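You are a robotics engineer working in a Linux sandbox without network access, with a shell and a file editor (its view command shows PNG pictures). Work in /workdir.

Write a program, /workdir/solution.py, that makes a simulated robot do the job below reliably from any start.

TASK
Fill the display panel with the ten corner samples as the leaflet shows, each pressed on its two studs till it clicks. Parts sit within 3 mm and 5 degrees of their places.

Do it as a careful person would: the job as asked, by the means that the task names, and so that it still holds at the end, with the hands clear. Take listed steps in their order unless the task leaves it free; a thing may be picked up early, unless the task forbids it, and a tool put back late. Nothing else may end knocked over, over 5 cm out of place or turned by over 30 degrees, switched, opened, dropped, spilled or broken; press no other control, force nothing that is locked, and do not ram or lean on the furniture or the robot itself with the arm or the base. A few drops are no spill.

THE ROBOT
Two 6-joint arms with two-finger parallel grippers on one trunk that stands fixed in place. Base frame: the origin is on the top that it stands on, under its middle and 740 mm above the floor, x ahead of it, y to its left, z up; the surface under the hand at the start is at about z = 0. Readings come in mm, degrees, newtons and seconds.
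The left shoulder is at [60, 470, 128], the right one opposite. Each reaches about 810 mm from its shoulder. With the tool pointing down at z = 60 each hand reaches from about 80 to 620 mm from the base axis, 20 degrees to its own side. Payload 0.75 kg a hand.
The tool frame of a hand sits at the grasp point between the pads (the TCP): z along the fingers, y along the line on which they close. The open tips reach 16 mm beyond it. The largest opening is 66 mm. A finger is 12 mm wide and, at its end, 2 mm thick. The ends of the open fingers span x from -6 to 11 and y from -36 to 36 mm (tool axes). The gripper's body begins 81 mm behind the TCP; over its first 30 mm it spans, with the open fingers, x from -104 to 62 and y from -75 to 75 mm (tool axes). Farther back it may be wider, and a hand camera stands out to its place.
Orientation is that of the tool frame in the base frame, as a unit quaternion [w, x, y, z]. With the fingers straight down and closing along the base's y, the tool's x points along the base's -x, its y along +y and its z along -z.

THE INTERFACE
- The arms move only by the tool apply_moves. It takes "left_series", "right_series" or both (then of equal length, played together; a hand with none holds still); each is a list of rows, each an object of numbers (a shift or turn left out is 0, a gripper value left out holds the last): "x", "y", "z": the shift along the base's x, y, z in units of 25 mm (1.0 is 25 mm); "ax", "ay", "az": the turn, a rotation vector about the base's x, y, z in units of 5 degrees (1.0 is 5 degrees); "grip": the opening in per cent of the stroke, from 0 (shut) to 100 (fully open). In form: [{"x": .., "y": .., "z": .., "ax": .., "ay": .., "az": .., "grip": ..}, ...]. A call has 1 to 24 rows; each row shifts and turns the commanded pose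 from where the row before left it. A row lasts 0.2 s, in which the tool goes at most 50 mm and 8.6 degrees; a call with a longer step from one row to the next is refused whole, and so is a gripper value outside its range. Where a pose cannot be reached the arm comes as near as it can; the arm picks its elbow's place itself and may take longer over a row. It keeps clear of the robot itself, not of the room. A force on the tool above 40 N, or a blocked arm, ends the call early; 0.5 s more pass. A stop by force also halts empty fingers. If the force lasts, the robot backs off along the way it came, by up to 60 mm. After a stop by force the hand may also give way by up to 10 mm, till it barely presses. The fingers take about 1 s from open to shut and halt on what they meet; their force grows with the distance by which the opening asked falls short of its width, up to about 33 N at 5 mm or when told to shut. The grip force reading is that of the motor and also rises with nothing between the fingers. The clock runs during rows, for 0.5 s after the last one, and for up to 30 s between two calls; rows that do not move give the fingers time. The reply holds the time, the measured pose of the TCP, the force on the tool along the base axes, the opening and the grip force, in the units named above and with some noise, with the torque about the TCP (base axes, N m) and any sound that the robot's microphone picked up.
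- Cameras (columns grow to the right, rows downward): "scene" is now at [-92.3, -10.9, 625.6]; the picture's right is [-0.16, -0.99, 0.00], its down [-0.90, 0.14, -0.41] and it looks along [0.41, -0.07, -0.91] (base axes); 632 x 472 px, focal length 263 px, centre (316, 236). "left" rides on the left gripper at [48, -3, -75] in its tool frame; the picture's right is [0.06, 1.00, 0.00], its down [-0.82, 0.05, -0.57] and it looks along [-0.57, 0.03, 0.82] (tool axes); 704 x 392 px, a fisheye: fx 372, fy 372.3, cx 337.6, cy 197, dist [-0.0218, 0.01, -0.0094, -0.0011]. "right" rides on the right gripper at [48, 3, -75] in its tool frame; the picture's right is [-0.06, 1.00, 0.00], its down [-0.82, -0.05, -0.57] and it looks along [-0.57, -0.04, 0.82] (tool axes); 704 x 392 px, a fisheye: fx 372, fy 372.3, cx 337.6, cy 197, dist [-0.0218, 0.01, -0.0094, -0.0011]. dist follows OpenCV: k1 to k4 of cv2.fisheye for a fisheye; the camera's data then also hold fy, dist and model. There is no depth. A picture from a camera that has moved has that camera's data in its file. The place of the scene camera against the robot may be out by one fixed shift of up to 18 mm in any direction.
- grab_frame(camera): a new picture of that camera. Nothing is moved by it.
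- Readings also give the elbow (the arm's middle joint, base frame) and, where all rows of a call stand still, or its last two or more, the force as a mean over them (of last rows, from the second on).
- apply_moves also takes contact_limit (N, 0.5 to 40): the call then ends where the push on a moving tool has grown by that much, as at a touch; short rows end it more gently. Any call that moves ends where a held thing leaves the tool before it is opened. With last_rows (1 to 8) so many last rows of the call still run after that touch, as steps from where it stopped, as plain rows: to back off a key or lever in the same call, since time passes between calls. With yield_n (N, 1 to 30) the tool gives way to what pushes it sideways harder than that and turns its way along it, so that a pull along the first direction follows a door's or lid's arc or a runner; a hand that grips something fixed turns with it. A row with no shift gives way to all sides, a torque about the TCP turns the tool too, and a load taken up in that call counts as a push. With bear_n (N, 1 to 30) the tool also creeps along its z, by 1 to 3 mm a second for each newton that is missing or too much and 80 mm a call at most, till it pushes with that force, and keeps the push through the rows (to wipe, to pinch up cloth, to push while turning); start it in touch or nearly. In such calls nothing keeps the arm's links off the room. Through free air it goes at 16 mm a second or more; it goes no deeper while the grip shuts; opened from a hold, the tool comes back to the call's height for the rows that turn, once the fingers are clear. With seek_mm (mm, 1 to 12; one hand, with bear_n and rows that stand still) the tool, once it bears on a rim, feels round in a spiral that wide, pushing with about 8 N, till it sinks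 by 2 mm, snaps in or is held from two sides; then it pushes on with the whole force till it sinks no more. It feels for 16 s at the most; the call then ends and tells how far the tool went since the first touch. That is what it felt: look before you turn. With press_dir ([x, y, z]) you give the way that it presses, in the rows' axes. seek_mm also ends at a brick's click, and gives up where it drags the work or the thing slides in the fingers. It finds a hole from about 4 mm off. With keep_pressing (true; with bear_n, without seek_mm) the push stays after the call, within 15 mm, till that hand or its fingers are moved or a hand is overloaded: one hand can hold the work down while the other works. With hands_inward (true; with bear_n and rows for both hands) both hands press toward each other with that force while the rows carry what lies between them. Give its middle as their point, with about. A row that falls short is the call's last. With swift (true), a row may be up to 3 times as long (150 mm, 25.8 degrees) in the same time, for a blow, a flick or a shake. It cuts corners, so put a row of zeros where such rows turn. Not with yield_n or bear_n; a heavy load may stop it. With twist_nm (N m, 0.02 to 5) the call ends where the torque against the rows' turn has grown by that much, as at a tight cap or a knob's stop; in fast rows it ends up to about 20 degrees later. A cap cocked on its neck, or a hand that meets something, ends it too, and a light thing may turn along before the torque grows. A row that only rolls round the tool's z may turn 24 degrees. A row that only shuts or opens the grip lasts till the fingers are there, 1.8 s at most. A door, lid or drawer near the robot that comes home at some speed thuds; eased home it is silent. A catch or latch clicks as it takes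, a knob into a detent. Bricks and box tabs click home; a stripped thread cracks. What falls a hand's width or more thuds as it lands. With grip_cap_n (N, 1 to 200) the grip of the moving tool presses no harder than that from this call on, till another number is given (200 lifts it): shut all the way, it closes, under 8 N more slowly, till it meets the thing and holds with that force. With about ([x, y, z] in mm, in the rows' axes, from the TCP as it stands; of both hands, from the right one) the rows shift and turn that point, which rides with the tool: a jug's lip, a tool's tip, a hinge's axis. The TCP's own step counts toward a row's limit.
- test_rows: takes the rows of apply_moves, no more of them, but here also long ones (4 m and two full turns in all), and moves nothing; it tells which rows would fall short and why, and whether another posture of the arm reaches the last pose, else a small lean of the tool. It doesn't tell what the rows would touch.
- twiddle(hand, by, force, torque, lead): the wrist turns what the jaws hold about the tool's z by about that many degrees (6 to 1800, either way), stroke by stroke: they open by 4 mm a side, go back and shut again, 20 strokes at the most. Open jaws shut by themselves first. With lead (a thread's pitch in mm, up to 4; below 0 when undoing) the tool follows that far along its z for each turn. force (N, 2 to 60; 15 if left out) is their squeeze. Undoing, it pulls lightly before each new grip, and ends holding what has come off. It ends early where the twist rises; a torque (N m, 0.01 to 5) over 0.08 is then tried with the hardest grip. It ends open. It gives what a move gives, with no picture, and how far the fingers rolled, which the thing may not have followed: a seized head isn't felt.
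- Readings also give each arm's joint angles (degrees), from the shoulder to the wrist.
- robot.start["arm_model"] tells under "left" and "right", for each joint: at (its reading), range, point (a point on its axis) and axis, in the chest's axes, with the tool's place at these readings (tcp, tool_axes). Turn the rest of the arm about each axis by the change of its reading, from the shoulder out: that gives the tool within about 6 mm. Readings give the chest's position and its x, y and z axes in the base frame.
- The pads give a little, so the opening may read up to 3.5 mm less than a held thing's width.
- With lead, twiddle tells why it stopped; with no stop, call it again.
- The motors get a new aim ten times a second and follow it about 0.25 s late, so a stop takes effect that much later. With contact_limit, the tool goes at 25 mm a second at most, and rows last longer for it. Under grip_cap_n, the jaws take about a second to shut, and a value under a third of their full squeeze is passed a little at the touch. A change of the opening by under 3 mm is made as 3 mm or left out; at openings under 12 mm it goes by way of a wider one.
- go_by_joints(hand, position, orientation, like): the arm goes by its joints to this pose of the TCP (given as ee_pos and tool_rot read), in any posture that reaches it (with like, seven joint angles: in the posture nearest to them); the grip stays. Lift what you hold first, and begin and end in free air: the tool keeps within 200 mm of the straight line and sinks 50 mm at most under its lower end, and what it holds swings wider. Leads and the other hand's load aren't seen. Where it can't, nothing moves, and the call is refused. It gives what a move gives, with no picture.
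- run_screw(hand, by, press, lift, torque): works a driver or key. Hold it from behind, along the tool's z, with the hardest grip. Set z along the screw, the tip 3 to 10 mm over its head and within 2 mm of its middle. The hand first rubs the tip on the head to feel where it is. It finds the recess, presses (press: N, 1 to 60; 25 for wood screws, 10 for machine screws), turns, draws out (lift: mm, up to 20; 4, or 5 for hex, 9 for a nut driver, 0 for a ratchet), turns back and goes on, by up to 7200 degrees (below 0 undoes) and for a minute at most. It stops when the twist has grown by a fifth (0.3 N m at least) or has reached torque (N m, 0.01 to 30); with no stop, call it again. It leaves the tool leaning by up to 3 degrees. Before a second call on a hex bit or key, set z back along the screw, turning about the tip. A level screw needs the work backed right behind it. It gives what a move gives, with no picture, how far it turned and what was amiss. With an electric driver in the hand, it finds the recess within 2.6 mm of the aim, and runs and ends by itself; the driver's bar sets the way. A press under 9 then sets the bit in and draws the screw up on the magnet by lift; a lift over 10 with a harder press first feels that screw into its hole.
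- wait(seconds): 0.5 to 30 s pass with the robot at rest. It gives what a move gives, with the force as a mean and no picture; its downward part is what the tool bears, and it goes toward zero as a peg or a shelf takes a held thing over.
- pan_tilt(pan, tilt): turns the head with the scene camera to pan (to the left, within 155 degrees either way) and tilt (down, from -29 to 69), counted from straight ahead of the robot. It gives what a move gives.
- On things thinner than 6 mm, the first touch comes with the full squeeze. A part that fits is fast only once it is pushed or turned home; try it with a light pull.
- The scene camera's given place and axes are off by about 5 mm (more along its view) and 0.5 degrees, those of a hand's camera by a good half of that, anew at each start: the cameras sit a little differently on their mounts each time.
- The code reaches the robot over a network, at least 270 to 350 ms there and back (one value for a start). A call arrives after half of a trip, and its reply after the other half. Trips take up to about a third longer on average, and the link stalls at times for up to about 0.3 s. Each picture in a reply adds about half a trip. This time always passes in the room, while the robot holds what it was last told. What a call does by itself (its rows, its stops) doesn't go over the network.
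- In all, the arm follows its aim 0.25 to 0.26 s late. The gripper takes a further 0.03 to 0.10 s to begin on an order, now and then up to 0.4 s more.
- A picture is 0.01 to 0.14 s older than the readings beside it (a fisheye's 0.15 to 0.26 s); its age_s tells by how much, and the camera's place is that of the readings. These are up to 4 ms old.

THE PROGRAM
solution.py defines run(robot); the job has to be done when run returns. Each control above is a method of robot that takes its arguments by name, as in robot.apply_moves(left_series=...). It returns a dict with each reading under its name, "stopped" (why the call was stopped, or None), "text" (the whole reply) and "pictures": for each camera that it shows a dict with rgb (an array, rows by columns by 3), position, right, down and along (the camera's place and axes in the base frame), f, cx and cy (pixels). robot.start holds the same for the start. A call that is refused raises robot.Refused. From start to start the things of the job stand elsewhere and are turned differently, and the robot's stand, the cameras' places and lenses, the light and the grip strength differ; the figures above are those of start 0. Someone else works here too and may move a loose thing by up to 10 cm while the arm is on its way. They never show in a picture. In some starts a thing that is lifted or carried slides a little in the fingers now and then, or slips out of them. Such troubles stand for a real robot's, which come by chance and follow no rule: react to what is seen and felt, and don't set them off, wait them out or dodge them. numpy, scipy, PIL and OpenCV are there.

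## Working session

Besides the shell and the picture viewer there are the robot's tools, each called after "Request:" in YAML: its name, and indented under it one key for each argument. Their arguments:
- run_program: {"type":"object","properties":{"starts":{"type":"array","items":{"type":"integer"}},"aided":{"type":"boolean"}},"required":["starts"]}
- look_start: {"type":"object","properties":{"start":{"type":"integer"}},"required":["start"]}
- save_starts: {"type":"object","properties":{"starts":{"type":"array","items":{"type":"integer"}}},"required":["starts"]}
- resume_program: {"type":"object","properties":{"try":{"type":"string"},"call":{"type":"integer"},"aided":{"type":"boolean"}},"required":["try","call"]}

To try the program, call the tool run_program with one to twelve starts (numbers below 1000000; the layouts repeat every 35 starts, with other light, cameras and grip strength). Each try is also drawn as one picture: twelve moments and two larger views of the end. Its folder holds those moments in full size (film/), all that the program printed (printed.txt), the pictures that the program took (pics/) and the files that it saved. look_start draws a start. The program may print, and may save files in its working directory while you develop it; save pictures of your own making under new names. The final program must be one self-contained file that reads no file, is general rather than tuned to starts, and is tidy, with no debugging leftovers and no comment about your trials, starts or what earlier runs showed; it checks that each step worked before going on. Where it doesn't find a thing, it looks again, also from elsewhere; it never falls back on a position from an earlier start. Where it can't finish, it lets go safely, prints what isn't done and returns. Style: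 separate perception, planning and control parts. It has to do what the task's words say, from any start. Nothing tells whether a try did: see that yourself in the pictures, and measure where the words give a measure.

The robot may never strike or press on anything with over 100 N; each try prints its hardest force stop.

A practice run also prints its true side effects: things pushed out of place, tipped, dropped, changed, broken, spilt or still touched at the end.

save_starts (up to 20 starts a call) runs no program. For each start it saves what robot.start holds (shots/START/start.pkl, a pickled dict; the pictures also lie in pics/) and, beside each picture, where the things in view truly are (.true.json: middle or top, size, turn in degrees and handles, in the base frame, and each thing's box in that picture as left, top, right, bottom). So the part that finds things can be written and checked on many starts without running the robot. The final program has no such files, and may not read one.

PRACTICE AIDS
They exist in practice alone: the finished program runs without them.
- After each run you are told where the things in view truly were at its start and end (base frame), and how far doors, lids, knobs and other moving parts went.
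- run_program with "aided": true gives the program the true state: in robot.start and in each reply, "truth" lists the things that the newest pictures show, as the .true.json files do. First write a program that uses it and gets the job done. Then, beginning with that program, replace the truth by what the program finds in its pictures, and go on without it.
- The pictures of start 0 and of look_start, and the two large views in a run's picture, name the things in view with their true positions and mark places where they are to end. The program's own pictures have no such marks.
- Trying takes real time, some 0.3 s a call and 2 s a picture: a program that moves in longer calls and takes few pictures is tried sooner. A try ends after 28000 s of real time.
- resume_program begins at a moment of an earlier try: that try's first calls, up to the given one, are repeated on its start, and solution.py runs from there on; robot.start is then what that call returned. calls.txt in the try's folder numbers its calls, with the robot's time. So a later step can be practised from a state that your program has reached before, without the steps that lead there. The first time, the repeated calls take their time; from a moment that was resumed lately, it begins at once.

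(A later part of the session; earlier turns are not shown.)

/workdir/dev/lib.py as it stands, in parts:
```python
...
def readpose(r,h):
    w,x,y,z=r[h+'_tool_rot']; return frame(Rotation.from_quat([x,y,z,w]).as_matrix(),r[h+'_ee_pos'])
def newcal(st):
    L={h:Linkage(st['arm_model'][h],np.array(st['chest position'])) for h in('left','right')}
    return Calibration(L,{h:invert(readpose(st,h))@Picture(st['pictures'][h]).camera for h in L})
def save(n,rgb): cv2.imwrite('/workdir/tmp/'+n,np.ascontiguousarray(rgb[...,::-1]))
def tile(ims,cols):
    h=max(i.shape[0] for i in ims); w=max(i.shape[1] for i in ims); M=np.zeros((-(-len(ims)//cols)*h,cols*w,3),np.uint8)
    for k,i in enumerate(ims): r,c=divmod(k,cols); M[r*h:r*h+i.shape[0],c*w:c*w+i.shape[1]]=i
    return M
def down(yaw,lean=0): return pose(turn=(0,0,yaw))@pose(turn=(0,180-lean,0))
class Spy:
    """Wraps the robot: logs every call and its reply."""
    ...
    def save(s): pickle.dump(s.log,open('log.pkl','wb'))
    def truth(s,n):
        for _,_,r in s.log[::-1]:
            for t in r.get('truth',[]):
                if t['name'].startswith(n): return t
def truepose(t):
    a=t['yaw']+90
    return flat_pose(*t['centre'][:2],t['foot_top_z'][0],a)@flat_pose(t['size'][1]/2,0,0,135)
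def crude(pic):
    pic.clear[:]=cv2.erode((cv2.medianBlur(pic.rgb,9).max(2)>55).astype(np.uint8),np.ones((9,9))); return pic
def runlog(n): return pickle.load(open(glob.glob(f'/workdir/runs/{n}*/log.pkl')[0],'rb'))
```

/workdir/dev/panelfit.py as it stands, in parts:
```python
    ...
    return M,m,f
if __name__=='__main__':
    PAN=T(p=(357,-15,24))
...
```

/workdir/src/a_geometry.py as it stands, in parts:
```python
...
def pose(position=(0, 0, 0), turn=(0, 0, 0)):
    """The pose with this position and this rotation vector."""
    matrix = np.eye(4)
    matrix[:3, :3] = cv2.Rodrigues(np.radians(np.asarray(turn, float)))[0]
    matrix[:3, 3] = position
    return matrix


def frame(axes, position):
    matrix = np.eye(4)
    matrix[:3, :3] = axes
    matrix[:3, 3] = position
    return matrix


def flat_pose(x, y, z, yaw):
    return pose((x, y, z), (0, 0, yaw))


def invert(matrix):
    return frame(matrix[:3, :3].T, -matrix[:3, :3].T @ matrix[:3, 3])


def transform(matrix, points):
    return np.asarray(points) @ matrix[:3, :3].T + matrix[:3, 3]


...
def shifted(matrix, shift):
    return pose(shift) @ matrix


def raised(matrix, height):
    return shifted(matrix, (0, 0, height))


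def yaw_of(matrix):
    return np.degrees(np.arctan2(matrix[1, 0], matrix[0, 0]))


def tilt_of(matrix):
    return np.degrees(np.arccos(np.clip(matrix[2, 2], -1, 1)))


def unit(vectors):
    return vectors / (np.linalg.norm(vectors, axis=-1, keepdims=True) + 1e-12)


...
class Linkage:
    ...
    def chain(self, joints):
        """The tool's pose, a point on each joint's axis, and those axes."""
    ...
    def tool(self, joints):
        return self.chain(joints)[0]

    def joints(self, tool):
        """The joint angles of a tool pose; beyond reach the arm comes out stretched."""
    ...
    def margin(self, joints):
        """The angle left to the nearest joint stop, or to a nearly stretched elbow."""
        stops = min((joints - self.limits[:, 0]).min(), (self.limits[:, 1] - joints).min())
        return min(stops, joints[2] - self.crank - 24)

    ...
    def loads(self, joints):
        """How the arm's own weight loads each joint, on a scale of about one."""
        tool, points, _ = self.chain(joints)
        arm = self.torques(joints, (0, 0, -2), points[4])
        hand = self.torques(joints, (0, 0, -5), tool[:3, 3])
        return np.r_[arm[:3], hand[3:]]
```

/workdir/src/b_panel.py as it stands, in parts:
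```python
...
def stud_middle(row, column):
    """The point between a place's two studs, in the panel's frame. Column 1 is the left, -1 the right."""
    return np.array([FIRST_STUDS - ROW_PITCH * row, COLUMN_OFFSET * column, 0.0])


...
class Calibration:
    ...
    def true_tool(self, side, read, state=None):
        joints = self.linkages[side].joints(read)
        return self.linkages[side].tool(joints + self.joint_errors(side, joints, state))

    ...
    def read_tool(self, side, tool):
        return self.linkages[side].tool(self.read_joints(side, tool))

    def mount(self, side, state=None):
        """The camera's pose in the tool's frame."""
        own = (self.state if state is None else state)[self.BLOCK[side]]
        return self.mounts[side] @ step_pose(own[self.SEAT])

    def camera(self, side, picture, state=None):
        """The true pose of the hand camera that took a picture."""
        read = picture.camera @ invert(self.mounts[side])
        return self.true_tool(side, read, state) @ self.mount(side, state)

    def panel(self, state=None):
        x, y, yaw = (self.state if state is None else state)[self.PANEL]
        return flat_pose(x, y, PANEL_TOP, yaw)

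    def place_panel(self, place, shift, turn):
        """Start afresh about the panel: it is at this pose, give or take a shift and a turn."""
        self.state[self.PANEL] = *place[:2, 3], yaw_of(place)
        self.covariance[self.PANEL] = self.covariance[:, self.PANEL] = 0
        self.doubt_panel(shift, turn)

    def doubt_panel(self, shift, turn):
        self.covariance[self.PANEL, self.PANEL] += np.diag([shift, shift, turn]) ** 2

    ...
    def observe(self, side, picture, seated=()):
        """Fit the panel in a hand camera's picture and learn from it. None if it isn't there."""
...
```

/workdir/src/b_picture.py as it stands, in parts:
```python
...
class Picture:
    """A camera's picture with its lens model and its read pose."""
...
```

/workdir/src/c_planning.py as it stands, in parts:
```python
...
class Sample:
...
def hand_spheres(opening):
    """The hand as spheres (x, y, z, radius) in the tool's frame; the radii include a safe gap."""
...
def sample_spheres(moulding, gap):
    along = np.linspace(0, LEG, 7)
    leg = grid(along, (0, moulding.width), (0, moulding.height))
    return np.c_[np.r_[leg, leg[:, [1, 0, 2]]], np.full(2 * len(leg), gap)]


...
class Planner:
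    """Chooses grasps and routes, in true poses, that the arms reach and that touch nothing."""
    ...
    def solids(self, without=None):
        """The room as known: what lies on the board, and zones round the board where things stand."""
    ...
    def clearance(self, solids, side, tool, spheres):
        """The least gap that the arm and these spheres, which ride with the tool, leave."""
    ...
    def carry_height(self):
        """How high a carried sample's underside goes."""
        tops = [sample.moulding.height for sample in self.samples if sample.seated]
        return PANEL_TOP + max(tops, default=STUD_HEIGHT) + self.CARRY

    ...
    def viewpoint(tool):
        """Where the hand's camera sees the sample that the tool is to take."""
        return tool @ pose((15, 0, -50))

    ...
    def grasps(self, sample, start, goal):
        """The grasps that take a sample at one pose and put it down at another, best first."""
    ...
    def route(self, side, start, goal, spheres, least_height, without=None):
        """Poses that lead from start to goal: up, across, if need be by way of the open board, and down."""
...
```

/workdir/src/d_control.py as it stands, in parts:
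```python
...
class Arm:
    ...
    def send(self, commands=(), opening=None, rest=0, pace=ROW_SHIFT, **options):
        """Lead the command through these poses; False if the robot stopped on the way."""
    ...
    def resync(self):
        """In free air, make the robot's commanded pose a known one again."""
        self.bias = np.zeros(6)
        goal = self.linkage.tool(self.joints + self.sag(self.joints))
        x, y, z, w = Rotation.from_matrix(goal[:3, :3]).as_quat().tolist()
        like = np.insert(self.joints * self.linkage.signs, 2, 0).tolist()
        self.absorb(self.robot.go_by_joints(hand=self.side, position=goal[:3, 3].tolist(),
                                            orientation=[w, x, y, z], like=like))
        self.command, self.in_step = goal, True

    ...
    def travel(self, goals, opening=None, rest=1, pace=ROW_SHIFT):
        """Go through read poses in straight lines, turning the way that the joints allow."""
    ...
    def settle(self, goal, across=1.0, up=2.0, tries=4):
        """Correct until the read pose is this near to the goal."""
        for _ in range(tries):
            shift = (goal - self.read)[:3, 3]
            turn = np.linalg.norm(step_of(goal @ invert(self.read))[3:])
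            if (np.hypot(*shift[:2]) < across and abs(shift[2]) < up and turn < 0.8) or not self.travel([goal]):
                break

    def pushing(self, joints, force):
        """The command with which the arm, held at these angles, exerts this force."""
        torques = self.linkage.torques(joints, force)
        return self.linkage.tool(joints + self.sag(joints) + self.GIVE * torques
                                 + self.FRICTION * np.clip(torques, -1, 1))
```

```bash
cd /workdir; cat > solution.py <<'E'
import sys; sys.path.insert(0,'/workdir/dev')
from lib import *
def run(robot):
    R=Spy(robot)
    try: go(R)
    finally: R.save()
def go(R):
    A={h:Arm(R,h) for h in('left','right')}; C=newcal(R.start)
    c=R.truth('display')['centre']; C.place_panel(flat_pose(*c[:2],25,0),.3,.1)
    S=[Sample(*l) for l in LEAFLET]; P=Planner(C,S); P.board=flat_pose(*c[:2],9,0)
    true=lambda h:C.true_tool(h,A[h].read)
    def pic(h,tag,obs=True,**k):
        R.note=dict(tag=tag,width=A[h].width,seated=[x.name for x in S if x.seated],**k); p=crude(Picture(R.grab_frame(camera=h)['pictures'][h]))
        f=C.observe(h,p,[(x.moulding,x.seat) for x in S if x.seated]) if obs else None
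        R.log[-1][1]['note'].update(camera=C.camera(h,p),mount=C.mount(h),panel=C.panel(),fit=f and (f.count,f.support))
        return f
    def goto(h,g,least=110,sph=None,without=None,**k):
        r=P.route(h,true(h),g,hand_spheres(66) if sph is None else sph,least,without)
        ok=A[h].travel([C.read_tool(h,x) for x in r],**k)
        if not ok: print('STOP',A[h].stopped); A[h].resync()
    def park(h): goto(h,shifted(DOWN,(300,400*(1 if h=='left' else -1),230)),opening=66)
    for h in A: A[h].resync(); park(h)
    R.pan_tilt(pan=0,tilt=58); R.note=dict(tag='scene'); R.grab_frame(camera='scene')
    for x in S: x.place=truepose(R.truth(x.name))
    for h,s in(('left',1),('right',-1)):
        for p,yaw,lean in (((290,10*s,170),0,0),((400,70*s,100),-135*s,0),((260,50*s,90),-45*s,-15)):
            goto(h,shifted(down(yaw,lean),p),rest=2); pic(h,'cal')
        goto(h,shifted(down(0),(290,20*s,75)),75,rest=2)
        for w in(66,44,22,0):
            A[h].send(opening=w,rest=3); pic(h,'fingers')
        park(h)
    for x in S[:int(os.environ.get('N',10))]:
        m=x.moulding; x.place=truepose(R.truth(x.name)); G=P.grasps(x,x.place,C.panel()@x.seat)[0]; h=G.side; a=A[h]; tk=x.place@G.hold
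        k=dict(name=x.name,hold=G.hold)
        print('==',x.name,h,G.flipped,round(180-tilt_of(G.hold)),'t',R.last['t'])
        goto(h,P.viewpoint(tk),opening=66,rest=2); pic(h,'view',False,place=x.place,**k)
        a.travel([C.read_tool(h,raised(tk,22))],opening=m.width+14); a.settle(C.read_tool(h,raised(tk,22)),1.5,3,2); pic(h,'pre',False,place=x.place,**k)
        a.travel([C.read_tool(h,raised(tk,1))],pace=10); a.settle(C.read_tool(h,tk),1.5,2)
        e=(true(h)-tk)[:3,3]; a.send(opening=0); w=a.width
        a.travel([C.read_tool(h,raised(tk,30))]); pic(h,'lifted',False,**k)
        over=raised(C.panel()@x.seat,P.carry_height()-25)@G.hold
        sph=np.r_[hand_spheres(w),np.c_[transform(invert(G.hold),sample_spheres(m,3)[:,:3]),np.full(56,3)]]
        goto(h,over,over[2,3],sph,x,rest=2); f=pic(h,'over',**k)
        t=R.truth(x.name); nom=true(h)@invert(G.hold); tp=truepose(t); d=(tp-nom)[:3,3]
        print(' grasp err',e,'w',w,'panel fit',f and f.count,'in hand',d,round((yaw_of(tp)-yaw_of(nom)+180)%360-180,1),t['tilt'])
        hov=raised(C.panel()@x.seat,10)@G.hold
        a.travel([C.read_tool(h,hov)],pace=12)
        for it in range(3):
            t=R.truth(x.name); pc=np.array(R.truth('display')['centre'][:2]); want=pc+stud_middle(x.row,x.column)[:2]+(35.5-t['size'][1]/2,0)
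            d=want-t['centre'][:2]; dy=-90-t['yaw']
            if np.hypot(*d)<1 and abs(dy)<1: break
            cur=true(h); hov=shifted(frame((pose(turn=(0,0,dy))@cur)[:3,:3],np.r_[cur[:2,3],hov[2,3]]),(*d,0)); a.settle(C.read_tool(h,hov),.8,2,2)
        f=pic(h,'hover',**k); t=R.truth(x.name); t0=R.last['t']; n=a.clicks
        print(' hover off',want-t['centre'][:2],t['yaw'],t['foot_top_z'],'panel fit',f and f.count)
        a.send(rest=6,bear_n=22,seek_mm=4,press_dir=[0,0,-1]); t=R.truth(x.name)
        print(' seek',round(R.last['t']-t0,1),a.clicks-n,a.stopped,[v for kk,v in R.last.items() if 'first touch' in kk],want-t['centre'][:2],t['yaw'],t['tilt'],t['foot_top_z'],a.force)
        pic(h,'pressed',False,**k)
        if a.clicks==n:
            q=a.joints.copy()
            for F in(10,15,20,25,30):
                a.send([a.pushing(q,(0,0,-F))],rest=2); t=R.truth(x.name); print('  push',F,a.force,a.clicks-n,(a.read-a.linkage.tool(q))[:3,3],t['tilt'],t['foot_top_z'],a.stopped or '')
                if a.clicks>n or a.stopped: break
            a.send([a.linkage.tool(a.joints+a.sag(a.joints))])
        a.send(opening=w+6); a.send([raised(a.command,50)]); a.resync(); x.seated=True; C.doubt_panel(.5,.1)
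        t=R.truth(x.name); print(' left at',want-t['centre'][:2],t['yaw'],t['tilt'],t['foot_top_z'],R.truth('display')['centre'],'t',R.last['t'])
        side='left' if x.column>0 else 'right'
        if side!=h: park(h); h=side
        sol=P.solids(); seat=C.panel()@x.seat
        for yaw,lean,aim,dist in((45,30,(10,68,8),100),(-45,30,(68,10,8),100),(0,10,(30,30,8),125),(110,-10,(30,30,8),125),(-110,-10,(30,30,8),125)):
            Rm=down(yaw,lean); cam=Rm@C.mount(h); ray=cam[:3,:3]@unit(np.array([0,-.33,1.]))
            for dd in(dist,dist+15,dist+30,dist+50):
                g=shifted(Rm,transform(seat,aim)-ray*dd-cam[:3,3])
                if P.margin(h,g)>1 and P.clearance(sol,h,g,hand_spheres(66))>4:
                    goto(h,g,95,opening=66,rest=3); pic(h,'shape',name=x.name); break
        park(h); R.note=dict(tag='scene'); R.grab_frame(camera='scene'); R.save()
E
```

```text
(no output)
```

Request:
run_program:
  starts: [12]
  aided: true

```text
start 12: the program ran to its end; ended at 978 s after 440 calls; force stops 2, the hardest at 40 N; side effects: none; picture: runs/017_start12/film.png
truly, at the start (base frame, mm): gold corner sample middle [517.0, 344.0, 19.0], turned 42.0 degrees; black corner sample middle [464.0, 210.0, 18.0], turned -89.0 degrees; red corner sample middle [358.0, -240.0, 18.0], turned -77.0 degrees; white corner sample middle [358.0, 210.0, 18.0], turned -91.0 degrees; green corner sample middle [253.0, -240.0, 18.0], turned -92.0 degrees; blue corner sample middle [215.0, -434.0, 19.0], turned -55.0 degrees; silver corner sample middle [507.0, -394.0, 18.0], turned 75.0 degrees; brown corner sample middle [252.0, 210.0, 19.0], turned -94.0 degrees; pink corner sample middle [213.0, 377.0, 18.0], turned -98.0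 degrees; orange corner sample middle [463.0, -240.0, 18.0], turned -76.0 degrees; display panel middle [357.0, -15.0, 20.0], turned -90.0 degrees; sample job board middle [357.0, -15.0, 5.0], turned -90.0 degrees; leaflet middle [642.0, -4.0, 133.0], turned -90.0 degrees
truly, at the end (base frame, mm): gold corner sample middle [473.0, -222.0, 35.0], turned -78.0 degrees; black corner sample middle [426.0, -232.0, 34.0], turned -77.0 degrees; red corner sample middle [385.0, -239.0, 34.0], turned -55.0 degrees; white corner sample middle [286.0, -163.0, 27.0], turned -64.0 degrees; green corner sample middle [297.0, -161.0, 41.0], turned -1.0 degrees; blue corner sample middle [502.0, -346.0, 35.0], turned -78.0 degrees; silver corner sample middle [454.0, -357.0, 35.0], turned -78.0 degrees; brown corner sample middle [404.0, -369.0, 35.0], turned -77.0 degrees; pink corner sample middle [311.0, -312.0, 36.0], turned -70.0 degrees; orange corner sample middle [505.0, -445.0, 18.0], turned -32.0 degrees; yellow shirt middle [424.0, 509.0, 36.0], its own corners (two of the hem, then the upper outer ends) [[319.0, 494.0, 6.0], [408.0, 469.0, 6.0], [493.0, 448.0, 12.0], [353.0, 565.0, 5.0]], the middle of its top edge [525.0, 559.0, 12.0], 21% lying open; shirt tray middle [422.0, 505.0, 45.0], turned -90.0 degrees; display panel middle [397.0, -304.0, 20.0], turned -77.0 degrees
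4. ] -91.0 5 [25.0, 53.0] [1.53 3.52 9.15]
  push 10 [ 1.8   0.24 17.03] 0 [ 0.   0.1 -0.2] 5 [25.0, 53.0] 
  push 15 [ 1.38  0.6  20.57] 0 [ 0.   0.1 -0.2] 5 [25.0, 53.0] 
  push 20 [ 2.95 -4.41 26.61] 0 [-0.4  0.8 -0.3] 6 [25.0, 53.0] 
  push 25 [ 4.05 -6.44 29.66] 0 [-0.5  0.9 -0.3] 6 [25.0, 53.0] 
  push 30 [ 2.54 -1.96 26.55] 0 [-0.6  1.2 -0.3] 6 [25.0, 53.0] 
 left at [ 28.4 -84. ] -92.0 0 [25.0, 42.0] [386.0, -140.0, 20.0] t 646.7
== white left False 0 t 685.6
 grasp err [-0.39  0.17  0.02] w 21.2 panel fit None in hand [ 0.15  0.34 -0.03] 0.5 0
 hover off [ 18.9 -38. ] -86.0 [29.0, 49.0] panel fit None
 seek 8.5 0 stopped in row 6 (left hand): it sank and bears again, or is held from two sides; the commanded pose is now the measured one [[-4.0, 5.8, -3.4]] [ 18.9 -43. ] -96.0 4 [25.0, 48.0] [-6.08  8.28 10.79]
  push 10 [ 2.18 -5.26 10.53] 0 [ 0.4  0.1 -2.2] 1 [25.0, 44.0] 
  push 15 [ 1.82 -5.05 14.22] 0 [ 0.5  0.1 -2.6] 0 [25.0, 43.0] 
  push 20 [-0.7   0.81 15.77] 0 [ 0.5  0.1 -2.7] 0 [25.0, 43.0] 
  push 25 [-1.99  3.03 17.94] 0 [ 0.5  0.1 -2.7] 0 [25.0, 43.0] 
  push 30 [ 2.26 -4.86 21.54] 0 [ 0.5 -0.1 -4.7] 0 [25.0, 43.0] 
 left at [ 18.9 -43. ] -96.0 0 [25.0, 43.0] [390.0, -146.0, 20.0] t 733.5
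== orange right False 0 t 772.6
 grasp err [ 2.72  1.09 12.28] w 0.0 panel fit None in hand [ 230.42 -193.83  -54.67] 48.0 0
 hover off [-204.1   92. ] -42.0 [9.0, 27.0] panel fit None
 seek 13.6 0 None [] [-204.1   92. ] -42.0 0 [9.0, 27.0] [0.69 2.9  2.73]
  push 10 [0.  4.2 2.5] 0 [ 0.1 -0.  -0.1] 0 [9.0, 27.0] 
  push 15 [0.4 4.8 3.4] 0 [ 0.1  0.1 -0.1] 0 [9.0, 27.0] 
  push 20 [1.  3.9 2.5] 0 [ 0.   0.1 -0.2] 0 [9.0, 27.0] 
  push 25 [0.7 4.  2.6] 0 [ 0.   0.1 -0.3] 0 [9.0, 27.0] 
  push 30 [1.3 3.2 2.4] 0 [ 0.   0.1 -0.3] 0 [9.0, 27.0] 
 left at [-204.1   92. ] -42.0 0 [9.0, 27.0] [390.0, -146.0, 20.0] t 828.9
== green right False 10 t 865.4
 grasp err [ 0.06 -0.28  1.58] w 19.2 panel fit None in hand [ 1.8   1.57 -2.4 ] -1.0 1
 hover off [ -6.6 -74. ] -3.0 [7.0, 82.0] panel fit None
 seek 13.4 0 None [] [ -6.6 -75. ] -2.0 35 [9.0, 79.0] [1.97 6.33 9.  ]
  push 10 [ 0.16  4.33 20.3 ] 0 [ 0.  -0.2 -0.1] 35 [9.0, 79.0] 
  push 15 [-0.09  3.75 23.14] 0 [ 0.1 -0.2 -0.3] 35 [9.0, 79.0] 
  push 20 [ 2.56  6.33 22.33] 0 [ 0.7  0.4 -2.1] 34 [9.0, 79.0] 
  push 25 [ 3.22  6.42 26.36] 0 [ 0.7  0.4 -2.3] 34 [9.0, 79.0] 
  push 30 [ 5.16  7.87 26.14] 0 [ 0.7  0.3 -2.4] 34 [9.0, 79.0] 
 left at [ -3.6 -68. ] -1.0 32 [6.0, 77.0] [397.0, -304.0, 20.0] t 944.7
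```

```bash
cd /workdir; cut -c1-230 runs/017*/printed.txt | head -70
```

```text
== blue right True 0 t 79.8
 grasp err [0.6  0.12 0.91] w 19.8 panel fit 77 in hand [ 0.96 -0.13 -6.73] -0.4 2
 hover off [-0.1  0. ] -90.0 [27.0, 49.0] panel fit 59
 seek 18.5 0 None [[-1.4, -0.6, -1.6]] [0.9 1. ] -90.0 1 [25.0, 46.0] [ 0.53 -1.16  9.12]
  push 10 [ 5.46  4.79 17.58] 0 [-0.1 -0.2 -0.1] 1 [25.0, 46.0] 
  push 15 [ 6.95  6.28 20.34] 1 [ 0.1 -0.2 -1. ] 0 [25.0, 44.0] 
 left at [0.9 1. ] -90.0 0 [25.0, 44.0] [356.0, -15.0, 20.0] t 124.3
== gold left True 0 t 154.1
 grasp err [-0.1  -0.11  0.82] w 22.4 panel fit 89 in hand [-0.43 -2.9   0.95] -0.3 0
 hover off [0.4 0. ] -90.0 [38.0, 59.0] panel fit None
 seek 6.8 1 stopped in row 6 (left hand): it sank and bears again, or is held from two sides; the commanded pose is now the measured one [[-0.7, 1.2, -5.8]] [-0.6  1. ] -90.0 0 [25.0, 45.0] [-2.88  2.25 10.22]
 left at [-0.6  1. ] -90.0 0 [25.0, 45.0] [357.0, -16.0, 20.0] t 190.1
== silver right False 0 t 210.2
 grasp err [-1.26 -0.5  -0.  ] w 18.4 panel fit 94 in hand [ 0.2  -5.3  -9.35] -1.4 7
 hover off [-0.1  0. ] -90.0 [23.0, 53.0] panel fit 80
 seek 19.0 0 None [[-1.4, -1.7, -4.0]] [1.9 1. ] -90.0 0 [26.0, 43.0] [0.24 0.13 9.39]
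  push 10 [ 5.98  2.35 16.51] 0 [-0.2 -0.  -0.1] 0 [26.0, 43.0] 
  push 15 [ 8.09  5.2  19.97] 0 [-0.4 -0.  -0.2] 0 [26.0, 43.0] 
  push 20 [ 9.18  6.06 22.37] 1 [ 0.3  0.4 -1.3] 0 [25.0, 42.0] 
 left at [5.9 5. ] -92.0 0 [26.0, 43.0] [353.0, -20.0, 20.0] t 263.0
== black left False 0 t 299.6
 grasp err [ 0.83 -0.27  0.23] w 16.8 panel fit 114 in hand [-0.48 -1.07 -5.04] -0.5 2
 hover off [-0.6  0. ] -90.0 [29.0, 51.0] panel fit 95
 seek 19.2 0 None [[-1.7, 1.2, -1.4]] [-0.6  0. ] -91.0 0 [26.0, 44.0] [ 0.24 -0.8   8.71]
  push 10 [ 4.66 -4.7  16.38] 0 [-0.2  0.2 -0.3] 0 [26.0, 44.0] 
  push 15 [ 5.11 -5.52 18.4 ] 0 [-0.2  0.2 -0.3] 0 [26.0, 44.0] 
  push 20 [ 3.87 -4.   20.58] 0 [-0.3  0.3 -0.4] 0 [26.0, 44.0] 
  push 25 [ 2.86 -2.9  22.19] 1 [ 0.2  0.5 -1.5] 0 [25.0, 43.0] 
 left at [ 0.4 -2. ] -91.0 0 [25.0, 43.0] [351.0, -17.0, 20.0] t 356.4
== brown left True 10 t 386.9
 grasp err [ 0.02  0.78 -0.81] w 22.4 panel fit 63 in hand [-0.02 -3.09  0.47] -0.3 1
 hover off [-0.6  0. ] -90.0 [30.0, 50.0] panel fit 60
 seek 15.4 0 stopped in row 6 (left hand): it sank and bears again, or is held from two sides; the commanded pose is now the measured one [[-1.5, -0.3, -5.3]] [1.4 0. ] -91.0 1 [25.0, 47.0] [-0.81  1.6   9.94]
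  push 10 [-0.13  0.07 10.34] 0 [-0.2  0.5 -0.1] 1 [25.0, 47.0] 
  push 15 [-1.28  2.22 13.57] 0 [-0.2  0.5 -0.2] 1 [25.0, 47.0] 
  push 20 [-0.67  0.81 16.31] 0 [-0.2  0.3 -0.3] 1 [25.0, 47.0] 
  push 25 [-0.35  0.25 19.1 ] 0 [-0.2  0.4 -0.4] 1 [25.0, 47.0] 
  push 30 [ 2.15 -3.81 23.6 ] 1 [-0.1  0.3 -1.2] 0 [25.0, 45.0] 
 left at [1.4 0. ] -91.0 0 [25.0, 45.0] [351.0, -17.0, 20.0] t 437.7
== red right False 10 t 477.4
 grasp err [-0.24 -0.52  0.06] w 19.2 panel fit 93 in hand [3.05 0.56 0.49] -1.3 1
 hover off [0.4 0. ] -90.0 [36.0, 56.0] panel fit 70
 seek 17.0 0 stopped in row 6 (right hand): it sank and bears again, or is held from two sides; the commanded pose is now the measured one [[-0.5, -1.7, -8.3]] [-0.6  0. ] -91.0 0 [26.0, 45.0] [-0.72 -1.39  9.43]
  push 10 [0.14 0.01 8.73] 0 [ 0.  -0.1  0.1] 0 [26.0, 45.0] 
  push 15 [ 1.09  2.21 12.85] 0 [ 0.  -0.1  0.1] 0 [26.0, 44.0] 
  push 20 [ 1.6   2.82 17.6 ] 0 [ 0.  -0.1  0.1] 0 [26.0, 44.0] 
  push 25 [ 1.38  3.31 20.81] 0 [-0.1 -0.2  0.1] 0 [26.0, 44.0] 
  push 30 [ 2.05  3.24 22.24] 0 [-0.1 -0.2  0.1] 0 [26.0, 45.0] 
 left at [-0.6  0. ] -91.0 0 [26.0, 44.0] [350.0, -17.0, 20.0] t 541.4
== pink left True 10 t 585.8
 grasp err [-1.02 -0.16 10.07] w 16.8 panel fit None in hand [-10.95   9.82   5.27] 1.5 6
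 hover off [ 18.4 -86. ] -89.0 [24.0, 54.0] panel fit None
 seek 17.8 0 None [[-7.6, -2.4, -0.1]] [ 27.4 -84. ] -91.0 5 [25.0, 53.0] [1.53 3.52 9.15]
  push 10 [ 1.8   0.24 17.03] 0 [ 0.   0.1 -0.2] 5 [25.0, 53.0] 
  push 15 [ 1.38  0.6  20.57] 0 [ 0.   0.1 -0.2] 5 [25.0, 53.0] 
  push 20 [ 2.95 -4.41 26.61] 0 [-0.4  0.8 -0.3] 6 [25.0, 53.0] 
  push 25 [ 4.05 -6.44 29.66] 0 [-0.5  0.9 -0.3] 6 [25.0, 53.0] 
  push 30 [ 2.54 -1.96 26.55] 0 [-0.6  1.2 -0.3] 6 [25.0, 53.0] 
 left at [ 28.4 -84. ] -92.0 0 [25.0, 42.0] [386.0, -140.0, 20.0] t 646.7
== white left False 0 t 685.6
 grasp err [-0.39  0.17  0.02] w 21.2 panel fit None in hand [ 0.15  0.34 -0.03] 0.5 0
 hover off [ 18.9 -38. ] -86.0 [29.0, 49.0] panel fit None
 seek 8.5 0 stopped in row 6 (left hand): it sank and bears again, or is held from two sides; the commanded pose is now the measured one [[-4.0, 5.8, -3.4]] [ 18.9 -43. ] -96.0 4 [25.0, 48.0] [-6.08  8.28 10.79]
  push 10 [ 2.18 -5.26 10.53] 0 [ 0.4  0.1 -2.2] 1 [25.0, 44.0] 
  push 15 [ 1.82 -5.05 14.22] 0 [ 0.5  0.1 -2.6] 0 [25.0, 43.0] 
  push 20 [-0.7   0.81 15.77] 0 [ 0.5  0.1 -2.7] 0 [25.0, 43.0] 
  push 25 [-1.99  3.03 17.94] 0 [ 0.5  0.1 -2.7] 0 [25.0, 43.0] 
  push 30 [ 2.26 -4.86 21.54] 0 [ 0.5 -0.1 -4.7] 0 [25.0, 43.0] 
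 left at [ 18.9 -43. ] -96.0 0 [25.0, 43.0] [390.0, -146.0, 20.0] t 733.5
== orange right False 0 t 772.6
```

```bash
cd /workdir; cat > tmp/trace.py <<'E'
import sys; sys.path.insert(0,'/workdir/dev')
from lib import *
Lg=runlog(sys.argv[1]); last=None; name=sys.argv[2]
for i,(n,k,r) in enumerate(Lg):
    t=[t for t in r.get('truth',[]) if t['name'].startswith(name)]
    if not t: continue
    c=(t[0]['centre'],t[0]['yaw'],t[0]['tilt'])
    if c!=last:
        h='left' if 'left_series' in k else 'right'
        print(i,n,r.get('t'),c,h,len(k.get(h+'_series',[])),r.get(h+'_ee_pos'),r.get(h+'_width'),r.get(h+'_contact_force'),(k.get('note') or {}).get('tag',''),'seek' if 'seek_mm' in k else '',(r.get('stopped') or '')[:60])
    last=c
E
python tmp/trace.py 017 display
```

```text
0 start 0.0 ([357.0, -15.0, 20.0], -90.0, 0) right 0 [360.5, -210.7, 222.4] 66.0 [-0.3, 0.2, -0.2]   
56 apply_moves 119.5 ([356.0, -15.0, 20.0], -90.0, 0) right 3 [447.9, -107.9, 48.9] 19.8 [6.8, 7.1, 19.7]   
88 apply_moves 186.1 ([357.0, -16.0, 20.0], -90.0, 0) left 6 [444.9, 70.7, 46.0] 22.4 [-0.9, 2.2, 0.8]  seek stopped in row 6 (left hand): it sank and bears again, or is
116 apply_moves 253.6 ([356.0, -16.0, 20.0], -90.0, 0) right 6 [403.6, -66.7, 43.5] 18.4 [8.0, 4.2, 5.3]  seek 
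123 apply_moves 261.9 ([353.0, -20.0, 20.0], -91.0, 0) right 2 [388.4, -64.5, 67.9] 24.4 [-0.2, 0.5, -3.2]   
151 apply_moves 322.4 ([352.0, -19.0, 20.0], -91.0, 0) left 2 [399.4, 26.9, 53.1] 16.8 [3.2, -3.9, -4.5]   
155 apply_moves 344.2 ([351.0, -18.0, 20.0], -91.0, 0) left 6 [398.2, 28.0, 49.3] 16.8 [5.2, -7.2, 9.0]  seek 
163 apply_moves 355.4 ([351.0, -17.0, 20.0], -91.0, 0) left 2 [394.2, 32.9, 74.9] 22.8 [0.2, -0.7, -1.3]   
235 apply_moves 529.0 ([350.0, -17.0, 20.0], -91.0, 0) right 6 [346.9, 19.4, 40.6] 19.2 [1.2, 2.3, 3.0]  seek stopped in row 6 (right hand): it sank and bears again, or i
274 apply_moves 605.8 ([378.0, -94.0, 20.0], -88.0, 0) left 16 [313.0, -51.1, 41.5] 17.2 [-9.1, 27.1, 18.8]   
276 apply_moves 608.0 ([378.0, -95.0, 20.0], -88.0, 0) left 3 [312.1, -51.9, 41.6] 17.2 [6.1, 3.7, 11.4]   
277 apply_moves 609.9 ([387.0, -140.0, 20.0], -86.0, 0) left 3 [317.6, -102.3, 41.8] 17.2 [1.6, -4.1, 3.9]   stopped in row 3 (left hand): the force on the tool passed i
283 apply_moves 632.9 ([386.0, -140.0, 20.0], -86.0, 0) left 6 [309.1, -104.9, 41.7] 17.2 [-0.1, 2.8, 9.4]  seek 
319 apply_moves 705.8 ([387.0, -141.0, 20.0], -86.0, 0) left 4 [311.4, -57.8, 50.3] 21.6 [-9.0, 18.4, 6.1]   
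320 apply_moves 707.1 ([389.0, -145.0, 20.0], -86.0, 0) left 2 [312.4, -62.2, 50.2] 22.0 [-6.6, 13.2, 5.7]   
323 apply_moves 710.8 ([390.0, -145.0, 20.0], -86.0, 0) left 2 [311.7, -62.9, 50.4] 23.6 [-9.7, 16.3, 11.6]   
324 apply_moves 712.1 ([390.0, -146.0, 20.0], -86.0, 0) left 2 [311.0, -62.8, 49.4] 24.0 [-11.0, 18.2, 12.1]   
410 apply_moves 897.7 ([405.0, -220.0, 20.0], -81.0, 0) right 5 [253.1, -89.8, 48.0] 19.4 [-8.7, 11.4, -5.7]   
411 apply_moves 898.9 ([406.0, -230.0, 20.0], -80.0, 0) right 2 [270.2, -101.5, 55.1] 19.2 [-9.7, 8.1, -2.1]   
412 apply_moves 904.8 ([402.0, -291.0, 20.0], -80.0, 0) right 24 [320.3, -167.4, 65.9] 19.0 [4.9, 3.5, 7.7]   
413 apply_moves 908.4 ([400.0, -293.0, 20.0], -80.0, 0) right 22 [319.7, -198.5, 60.6] 0.0 [1.8, 0.3, 0.2]   stopped in row 15 (right hand): the held thing left the tool
415 apply_moves 917.5 ([399.0, -294.0, 20.0], -79.0, 0) right 13 [309.4, -263.6, 57.9] 0.0 [4.5, 9.3, -0.3]   
418 apply_moves 932.2 ([399.0, -295.0, 20.0], -79.0, 0) right 6 [313.7, -266.8, 54.3] 0.0 [2.9, 6.1, 8.6]  seek 
426 apply_moves 942.4 ([399.0, -301.0, 20.0], -78.0, 0) right 1 [312.1, -260.8, 49.9] 23.8 [1.0, 9.2, 5.6]   
427 apply_moves 943.6 ([397.0, -304.0, 20.0], -77.0, 0) right 2 [311.5, -276.8, 85.7] 25.0 [0.4, 0.1, -3.1]   
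```

View /workdir/runs/017_start12/film.png

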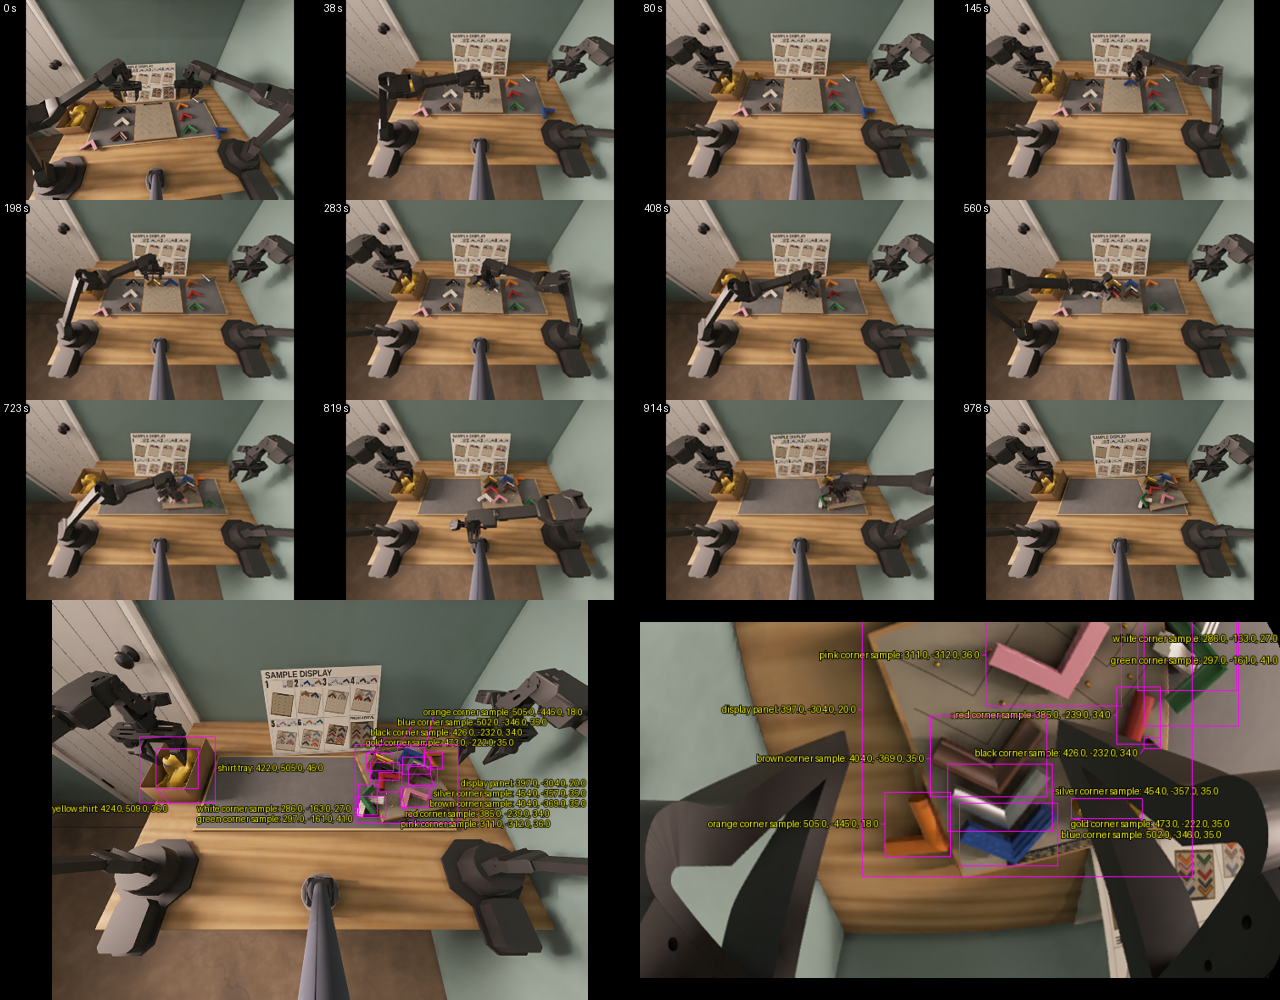

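```bash
cd /workdir; cat > dev/sag.py <<'E'
import sys; sys.path.insert(0,'/workdir/dev')
from lib import *
def lags(run):
    Lg=runlog(run); st=Lg[0][2]; L=newcal(st).linkages; cmd={h:None for h in L}; out=[]; prev={h:L[h].joints(readpose(st,h)) for h in L}
    for i,(n,k,r) in enumerate(Lg):
        for h in L:
            if n=='go_by_joints' and k['hand']==h:
                w,x,y,z=k['orientation']; cmd[h]=frame(Rotation.from_quat([x,y,z,w]).as_matrix(),k['position']); qprev=L[h].joints(cmd[h])
            elif h+'_series' in k:
                if cmd[h] is not None:
                    cs=[cmd[h]]
                    for row in k[h+'_series']:
                        v=np.array([row.get(a,0) for a in('x','y','z','ax','ay','az')],float)
                        cmd[h]=frame((pose(turn=v[3:]*5)@cmd[h])[:3,:3],cmd[h][:3,3]+25*v[:3]); cs.append(cmd[h])
                if r['stopped'] or 'bear_n' in k: cmd[h]=None
            else: continue
            q=L[h].joints(readpose(r,h))
            if cmd[h] is not None:
                out.append(dict(i=i,h=h,n=n,q=q,lag=L[h].joints(cmd[h])-q,moved=q-prev[h],load=L[h].loads(q),d=(readpose(r,h)-cmd[h])[:3,3],p=readpose(r,h)[:3,3],F=r[h+'_contact_force'],text=r['text'],rows=len(k.get(h+'_series',[])),L=L[h]))
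            prev[h]=q
    return out
if __name__=='__main__':
    O=lags(sys.argv[1]); a,b=map(int,sys.argv[2:4])
    for o in O:
        if a<=o['i']<=b: print(o['i'],o['h'][0],o['n'][:2],o['rows'],o['p'].round(0),'q',o['q'].round(0),'lag',o['lag'].round(1),'d',o['d'].round(0),np.round(o['F']),o['text'][:70].replace('\n',' ') if 'short' in o['text'] else '')
E
python dev/sag.py 017 36 51;  python dev/sag.py 017 260 276
```

```text
36 r ap 3 [296. -26.  70.] q [63. 35. 69. -1. 79. 57.] lag [ 0.  -1.3 -0.7  0.1  0.1 -0. ] d [ -1.  -4. -15.] [ 1.  2. -1.] 
38 r ap 3 [296. -26.  71.] q [63. 35. 68. -1. 79. 57.] lag [-0.  -1.3 -0.6  0.2  0.  -0.1] d [ -1.  -4. -14.] [ 2.  3. -1.] 
40 r ap 13 [ 299. -406.  239.] q [ 16. -20. 108.  -1.  93.  10.] lag [ 0.4 -0.4 -0.5 -0.1 -0.1  0.5] d [-1. -1. -4.] [-0.  0. -2.] 
41 r ap 16 [ 221. -473.   84.] q [  0. -30. 147.  -1.  66. -85.] lag [ 0.2  0.4 -0.3  0.1 -0.3  0.1] d [-3. -1. -0.] [1. 0. 1.] 
43 r ap 2 [ 226. -458.   56.] q [  5. -25. 150.  -1.  58. -80.] lag [ 0.1  0.2 -0.1  0.1 -0.2  0.2] d [-1. -1.  0.] [ 1. -2.  2.] 
45 r ap 4 [ 226. -458.   35.] q [  5. -21. 152.  -1.  52. -81.] lag [-0.2  0.   0.   0.1 -0.3 -0. ] d [-1.  0.  0.] [-0.  1.  1.] 
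46 r ap 1 [ 226. -458.   34.] q [  5. -21. 152.  -1.  52. -81.] lag [-0.1  0.1 -0.   0.1 -0.2  0.2] d [-1. -0.  0.] [0. 0. 2.] 
47 r ap 2 [ 226. -459.   64.] q [  5. -27. 149.  -1.  60. -81.] lag [ 0.3 -1.  -0.7  0.1  0.3  0.5] d [-4. -2. -6.] [ 0.  0. -3.] 
49 r ap 16 [ 449. -108.   66.] q [43. 41. 58. -1. 82. -8.] lag [ 0.1 -0.4 -1.1  0.   0.4  0.3] d [ -2.  -4. -10.] [-5. -4. -2.] 
51 r ap 3 [ 449. -107.   54.] q [43. 42. 59. -1. 82. -8.] lag [ 0.3  0.1 -0.8 -0.  -0.1  0.4] d [-1. -5. -4.] [-4. -4.  4.] 
261 l ap 13 [196. 420.  84.] q [ -9. -44. 155.  -9.  62.  47.] lag [-0.8  0.5  1.6 -0.2 -1.8 -0.7] d [3. 1. 9.] [ 0. -1.  2.] t: 589.6 left_ee_pos: [196.5, 419.8, 83.6] left_tool_rot: [0.085, 0.44
263 l ap 2 [209. 402.  56.] q [-16. -35. 156.  -9.  51.  40.] lag [-0.8  0.8  1.6 -0.3 -2.3 -0.3] d [4. 1. 9.] [0. 0. 2.] 
264 l ap 2 [210. 400.  54.] q [-17. -34. 156.  -9.  50.  41.] lag [-0.6  0.9  1.3 -0.6 -1.9  0. ] d [4. 2. 8.] [ 1. -0.  3.] 
266 l ap 4 [210. 400.  42.] q [-17. -32. 158.  -9.  46.  41.] lag [-0.1  3.   2.6 -1.4 -5.1  1.1] d [ 4. -0. 17.] [1. 0. 2.] t: 594.7 left_ee_pos: [210.0, 400.4, 41.9] left_tool_rot: [0.08, 0.437
267 l ap 2 [210. 400.  42.] q [-17. -32. 158.  -9.  46.  41.] lag [ 0.2  4.5  3.3 -1.7 -7.3  1.7] d [ 4. -1. 24.] [-1.  1.  2.] t: 595.7 left_ee_pos: [209.8, 400.4, 41.7] left_tool_rot: [0.08, 0.437
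268 l ap 2 [210. 400.  42.] q [-17. -32. 158.  -9.  46.  41.] lag [ 0.3  5.9  4.  -2.1 -9.4  2.3] d [ 5. -2. 30.] [ 0. -0.  2.] t: 596.8 left_ee_pos: [209.7, 400.4, 41.6] left_tool_rot: [0.08, 0.437
269 l ap 2 [210. 400.  41.] q [-17. -32. 158.  -9.  46.  42.] lag [  0.5   7.3   4.7  -2.5 -11.4   2.7] d [ 5. -3. 35.] [-0.  1.  2.] t: 597.8 left_ee_pos: [209.5, 400.3, 41.2] left_tool_rot: [0.08, 0.438
270 l ap 2 [209. 400.  41.] q [-17. -32. 158.  -9.  46.  42.] lag [  0.6   8.8   5.3  -2.9 -13.5   3.2] d [ 6. -4. 41.] [-0. -0.  2.] t: 598.8 left_ee_pos: [209.4, 400.3, 41.1] left_tool_rot: [0.08, 0.438
271 l ap 1 [210. 400.  41.] q [-17. -32. 158. -10.  46.  42.] lag [  0.4   8.5   5.3  -2.3 -13.4   2.5] d [ 6. -5. 40.] [-0.  0.  4.] 
272 l ap 2 [215. 397.  64.] q [-17. -34. 154.  -9.  52.  41.] lag [  0.4   5.9   5.4  -1.6 -11.7   1.9] d [ 2. -3. 37.] [ 1.  0. -3.] 
274 l ap 16 [313. -51.  42.] q [-64.  45.  56.   1.  70. -20.] lag [-2.4  2.3  4.8 -0.8 -8.  -0.6] d [24. 11. 46.] [-9. 27. 19.] 
276 l ap 3 [312. -52.  42.] q [-65.  44.  58.   2.  67. -21.] lag [-3.8  1.   5.5 -0.7 -7.  -1.5] d [39. 12. 37.] [ 6.  4. 11.] 
```

```bash
cd /workdir; cat > tmp/t_sag.py <<'E'
import sys; sys.path.insert(0,'/workdir/dev')
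from sag import *
O=[o for o in lags('017') if o['i']<260]+lags('015')[:40]
print([o['text'] for o in lags('017') if o['i']==266][0][-420:])
O=[o for o in O if o['L'].margin(o['q'])>-5 and abs(o['F'][2])<4.1]
for j in range(6):
    S=[o for o in O if abs(o['moved'][j])>.6]
    def feat(o):
        q=o['q']; L=o['L']; _,P,A=L.chain(q); r=lambda p:np.hypot(*(p-L.shoulder)[:2])*np.sign((p-L.shoulder)[:2]@(P[4]-L.shoulder)[:2])
        return [np.sign(o['moved'][j]),1,o['load'][j]]+([r(P[2])/300,np.sign(o['moved'][j])*o['load'][j]] if j in(1,) else [])
    X=np.array([feat(o) for o in S]); y=np.array([o['lag'][j] for o in S]); w=np.ones(len(y))
    for _ in range(5): c=np.linalg.lstsq(X*w[:,None],y*w,rcond=None)[0]; w=1/np.sqrt(1+((X@c-y)/.3)**2)
    print(j,len(S),c,'res mad',np.median(abs(X@c-y)).round(2),'p95',np.percentile(abs(X@c-y),95).round(2),'load range',X[:,2].min().round(2),X[:,2].max().round(2))
for o in O:
    if abs(o['moved'][1])>3 and o['h']=='r'+'ight' and o['i']%2: print(o['i'],o['q'].round(0),o['load'][1:3],np.sign(o['moved'][1:3]),o['lag'][1:3])
E
python tmp/t_sag.py
```

```text
-0.049, 0.999, -0.012]
right_contact_force: [1.0, 0.2, 0.2]
right_torque: [0.0, 0.01, 0.01]
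right_width: 65.2
right_gripper_force: 0.1
right_joint angles: [15.9, -19.4, 0.0, 108.7, -1.0, 92.7, 10.2]
right_elbow: [17.9, -481.9, 431.2]
left joints allow a turn about the tool's z of: [0.0, -60.0]
chest position: [0.0, 0.0, 128.0]
chest axes: [[1.0, 0.0, 0.0], [0.0, 1.0, 0.0], [0.0, 0.0, 1.0]]
head pan, tilt: [0.0, 58.0]
0 79 [0.05 0.01 0.  ] res mad 0.1 p95 0.43 load range 0.0 0.0
1 106 [-0.65  3.76 -7.62  4.29  1.16] res mad 0.32 p95 0.96 load range 0.34 1.14
2 118 [ 0.2   0.59 -1.8 ] res mad 0.33 p95 1.09 load range 0.45 0.6
3 62 [ 0.05 -0.02 -0.42] res mad 0.09 p95 0.29 load range -0.42 0.48
4 118 [-0.   -0.01 -0.44] res mad 0.21 p95 0.8 load range -0.28 0.5
5 93 [ 0.1  -0.05 -0.  ] res mad 0.17 p95 0.57 load range -0.0 0.0
41 [  0. -30. 147.  -1.  66. -85.] [0.34 0.54] [-1.  1.] [ 0.39 -0.3 ]
43 [  5. -25. 150.  -1.  58. -80.] [0.35 0.5 ] [1. 1.] [ 0.22 -0.14]
45 [  5. -21. 152.  -1.  52. -81.] [0.35 0.46] [1. 1.] [0.05 0.04]
47 [  5. -27. 149.  -1.  60. -81.] [0.35 0.51] [-1. -1.] [-0.97 -0.73]
49 [43. 41. 58. -1. 82. -8.] [1.08 0.59] [ 1. -1.] [-0.41 -1.15]
61 [43. 21. 99.  1. 31. -9.] [0.85 0.52] [-1.  1.] [-0.31  0.25]
63 [48. 39. 61. -9. 76. 45.] [1.06 0.59] [ 1. -1.] [-0.57  0.29]
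65 [ 50.  52.  37. -10.  98. -66.] [1.14 0.6 ] [ 1. -1.] [-1.1   0.06]
67 [44. 37. 62.  1. 78. 99.] [1.05 0.59] [-1.  1.] [-2.34  0.61]
101 [ 9. 21. 90. -1. 72. 64.] [0.89 0.56] [ 1. -1.] [-0.49  0.99]
109 [ 44.  32.  71.  -1.  78. -62.] [1.01 0.58] [ 1. -1.] [-0.21 -0.68]
125 [ 48.  16. 109.  -5.  28.   0.] [0.77 0.49] [-1.  1.] [-0.14 -0.07]
127 [ 63.  50.  49. -29.  93. 105.] [1.13 0.59] [ 1. -1.] [ 0.03 -0.83]
129 [ 52.  32.  73. -10.  71.  50.] [1.   0.58] [-1.  1.] [-0.33 -0.57]
131 [ 54.  42.  56.  -9.  90. -61.] [1.09 0.59] [ 1. -1.] [ 0.24 -1.1 ]
133 [ 48.  30.  74.   0.  73. 103.] [0.98 0.58] [-1.  1.] [-2.01 -0.11]
215 [ 16. -19. 110.  -1.  93.  11.] [0.51 0.6 ] [-1.  1.] [-1.08 -0.46]
217 [ 32.   4. 114.   4.  54. 146.] [0.69 0.53] [1. 1.] [-0.3   0.09]
227 [  60.   39.   60.   -4.   74. -157.] [1.06 0.59] [ 1. -1.] [-0.98 -0.01]
247 [ 16. -19. 109.  -1.  93.  10.] [0.51 0.6 ] [-1.  1.] [-0.99  0.04]
31 [63. 33. 52.  0. 95. 63.] [1.03 0.6 ] [ 1. -1.] [-0.25 -1.22]
33 [ 50.  37.  60.   0.  84. -85.] [1.05 0.6 ] [1. 1.] [-0.2  -0.45]
45 [  63.   46.   47.   -6.   70. -161.] [1.11 0.6 ] [-1.  1.] [-1.76 -0.96]
```

```bash
cd /workdir; cat > tmp/t_v.py <<'E'
import sys; sys.path.insert(0,'/workdir/dev')
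from lib import *
Lg=runlog('017')
t=Lg[266][2]['text']; print([l for l in t.split('\n') if 'short' in l or 'allow' in l], [k for k in Lg[266][2] if 'short' in k])
D=[]
for i,(n,k,r) in enumerate(Lg):
    if n=='grab_frame' and k['camera']!='scene':
        D.append(dict(k['note'],i=i,side=k['camera'],data=r['pictures'][k['camera']],truth=r.get('truth')))
pickle.dump((Lg[0][2],D),open('tmp/d017.pkl','wb'))
print([(d['i'],d['name'],d['fit'] and d['fit'][0]) for d in D if d['tag']=='shape'])
ims=[]
for nm in('blue','gold','silver','black','brown','red'):
    s=[d for d in D if d['tag']=='shape' and d['name']==nm]
    for d in s[:2]: ims.append(cv2.resize((255*(d['data']['rgb'][0:200,190:500]/255.)**.7).astype(np.uint8),None,fx=1.3,fy=1.3,interpolation=cv2.INTER_CUBIC))
save('m0.png',tile(ims,4))
E
python tmp/t_v.py
```

```text
["left hand out of reach, approached as far as the arm can: row 3 (row 3: the arm would meet the robot's body; short by 8.0 mm and 0.0 degrees)", "left joints allow a turn about the tool's z of: [0.0, -60.0]"] []
[(62, 'blue', 68), (64, 'blue', 64), (66, 'blue', 182), (69, 'blue', 92), (94, 'gold', 76), (96, 'gold', 34), (98, 'gold', 103), (126, 'silver', None), (128, 'silver', None), (130, 'silver', 45), (132, 'silver', 163), (135, 'silver', 92), (166, 'black', 80), (168, 'black', 36), (170, 'black', 99), (173, 'black', 141), (205, 'brown', 56), (207, 'brown', 60), (209, 'brown', 68), (211, 'brown', 124), (214, 'brown', 80), (249, 'red', 35), (251, 'red', 89), (253, 'red', 50), (255, 'red', 82), (258, 'red', 115), (296, 'pink', None), (298, 'pink', None), (300, 'pink', None), (302, 'pink', None), (305, 'pink', None), (339, 'white', None), (341, 'white', None), (343, 'white', None), (345, 'white', None), (348, 'white', None), (385, 'orange', None),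 (387, 'orange', None), (389, 'orange', None), (391, 'orange', 28), (394, 'orange', 20), (432, 'green', None), (434, 'green', None), (436, 'green', None), (438, 'green', 30)]
```

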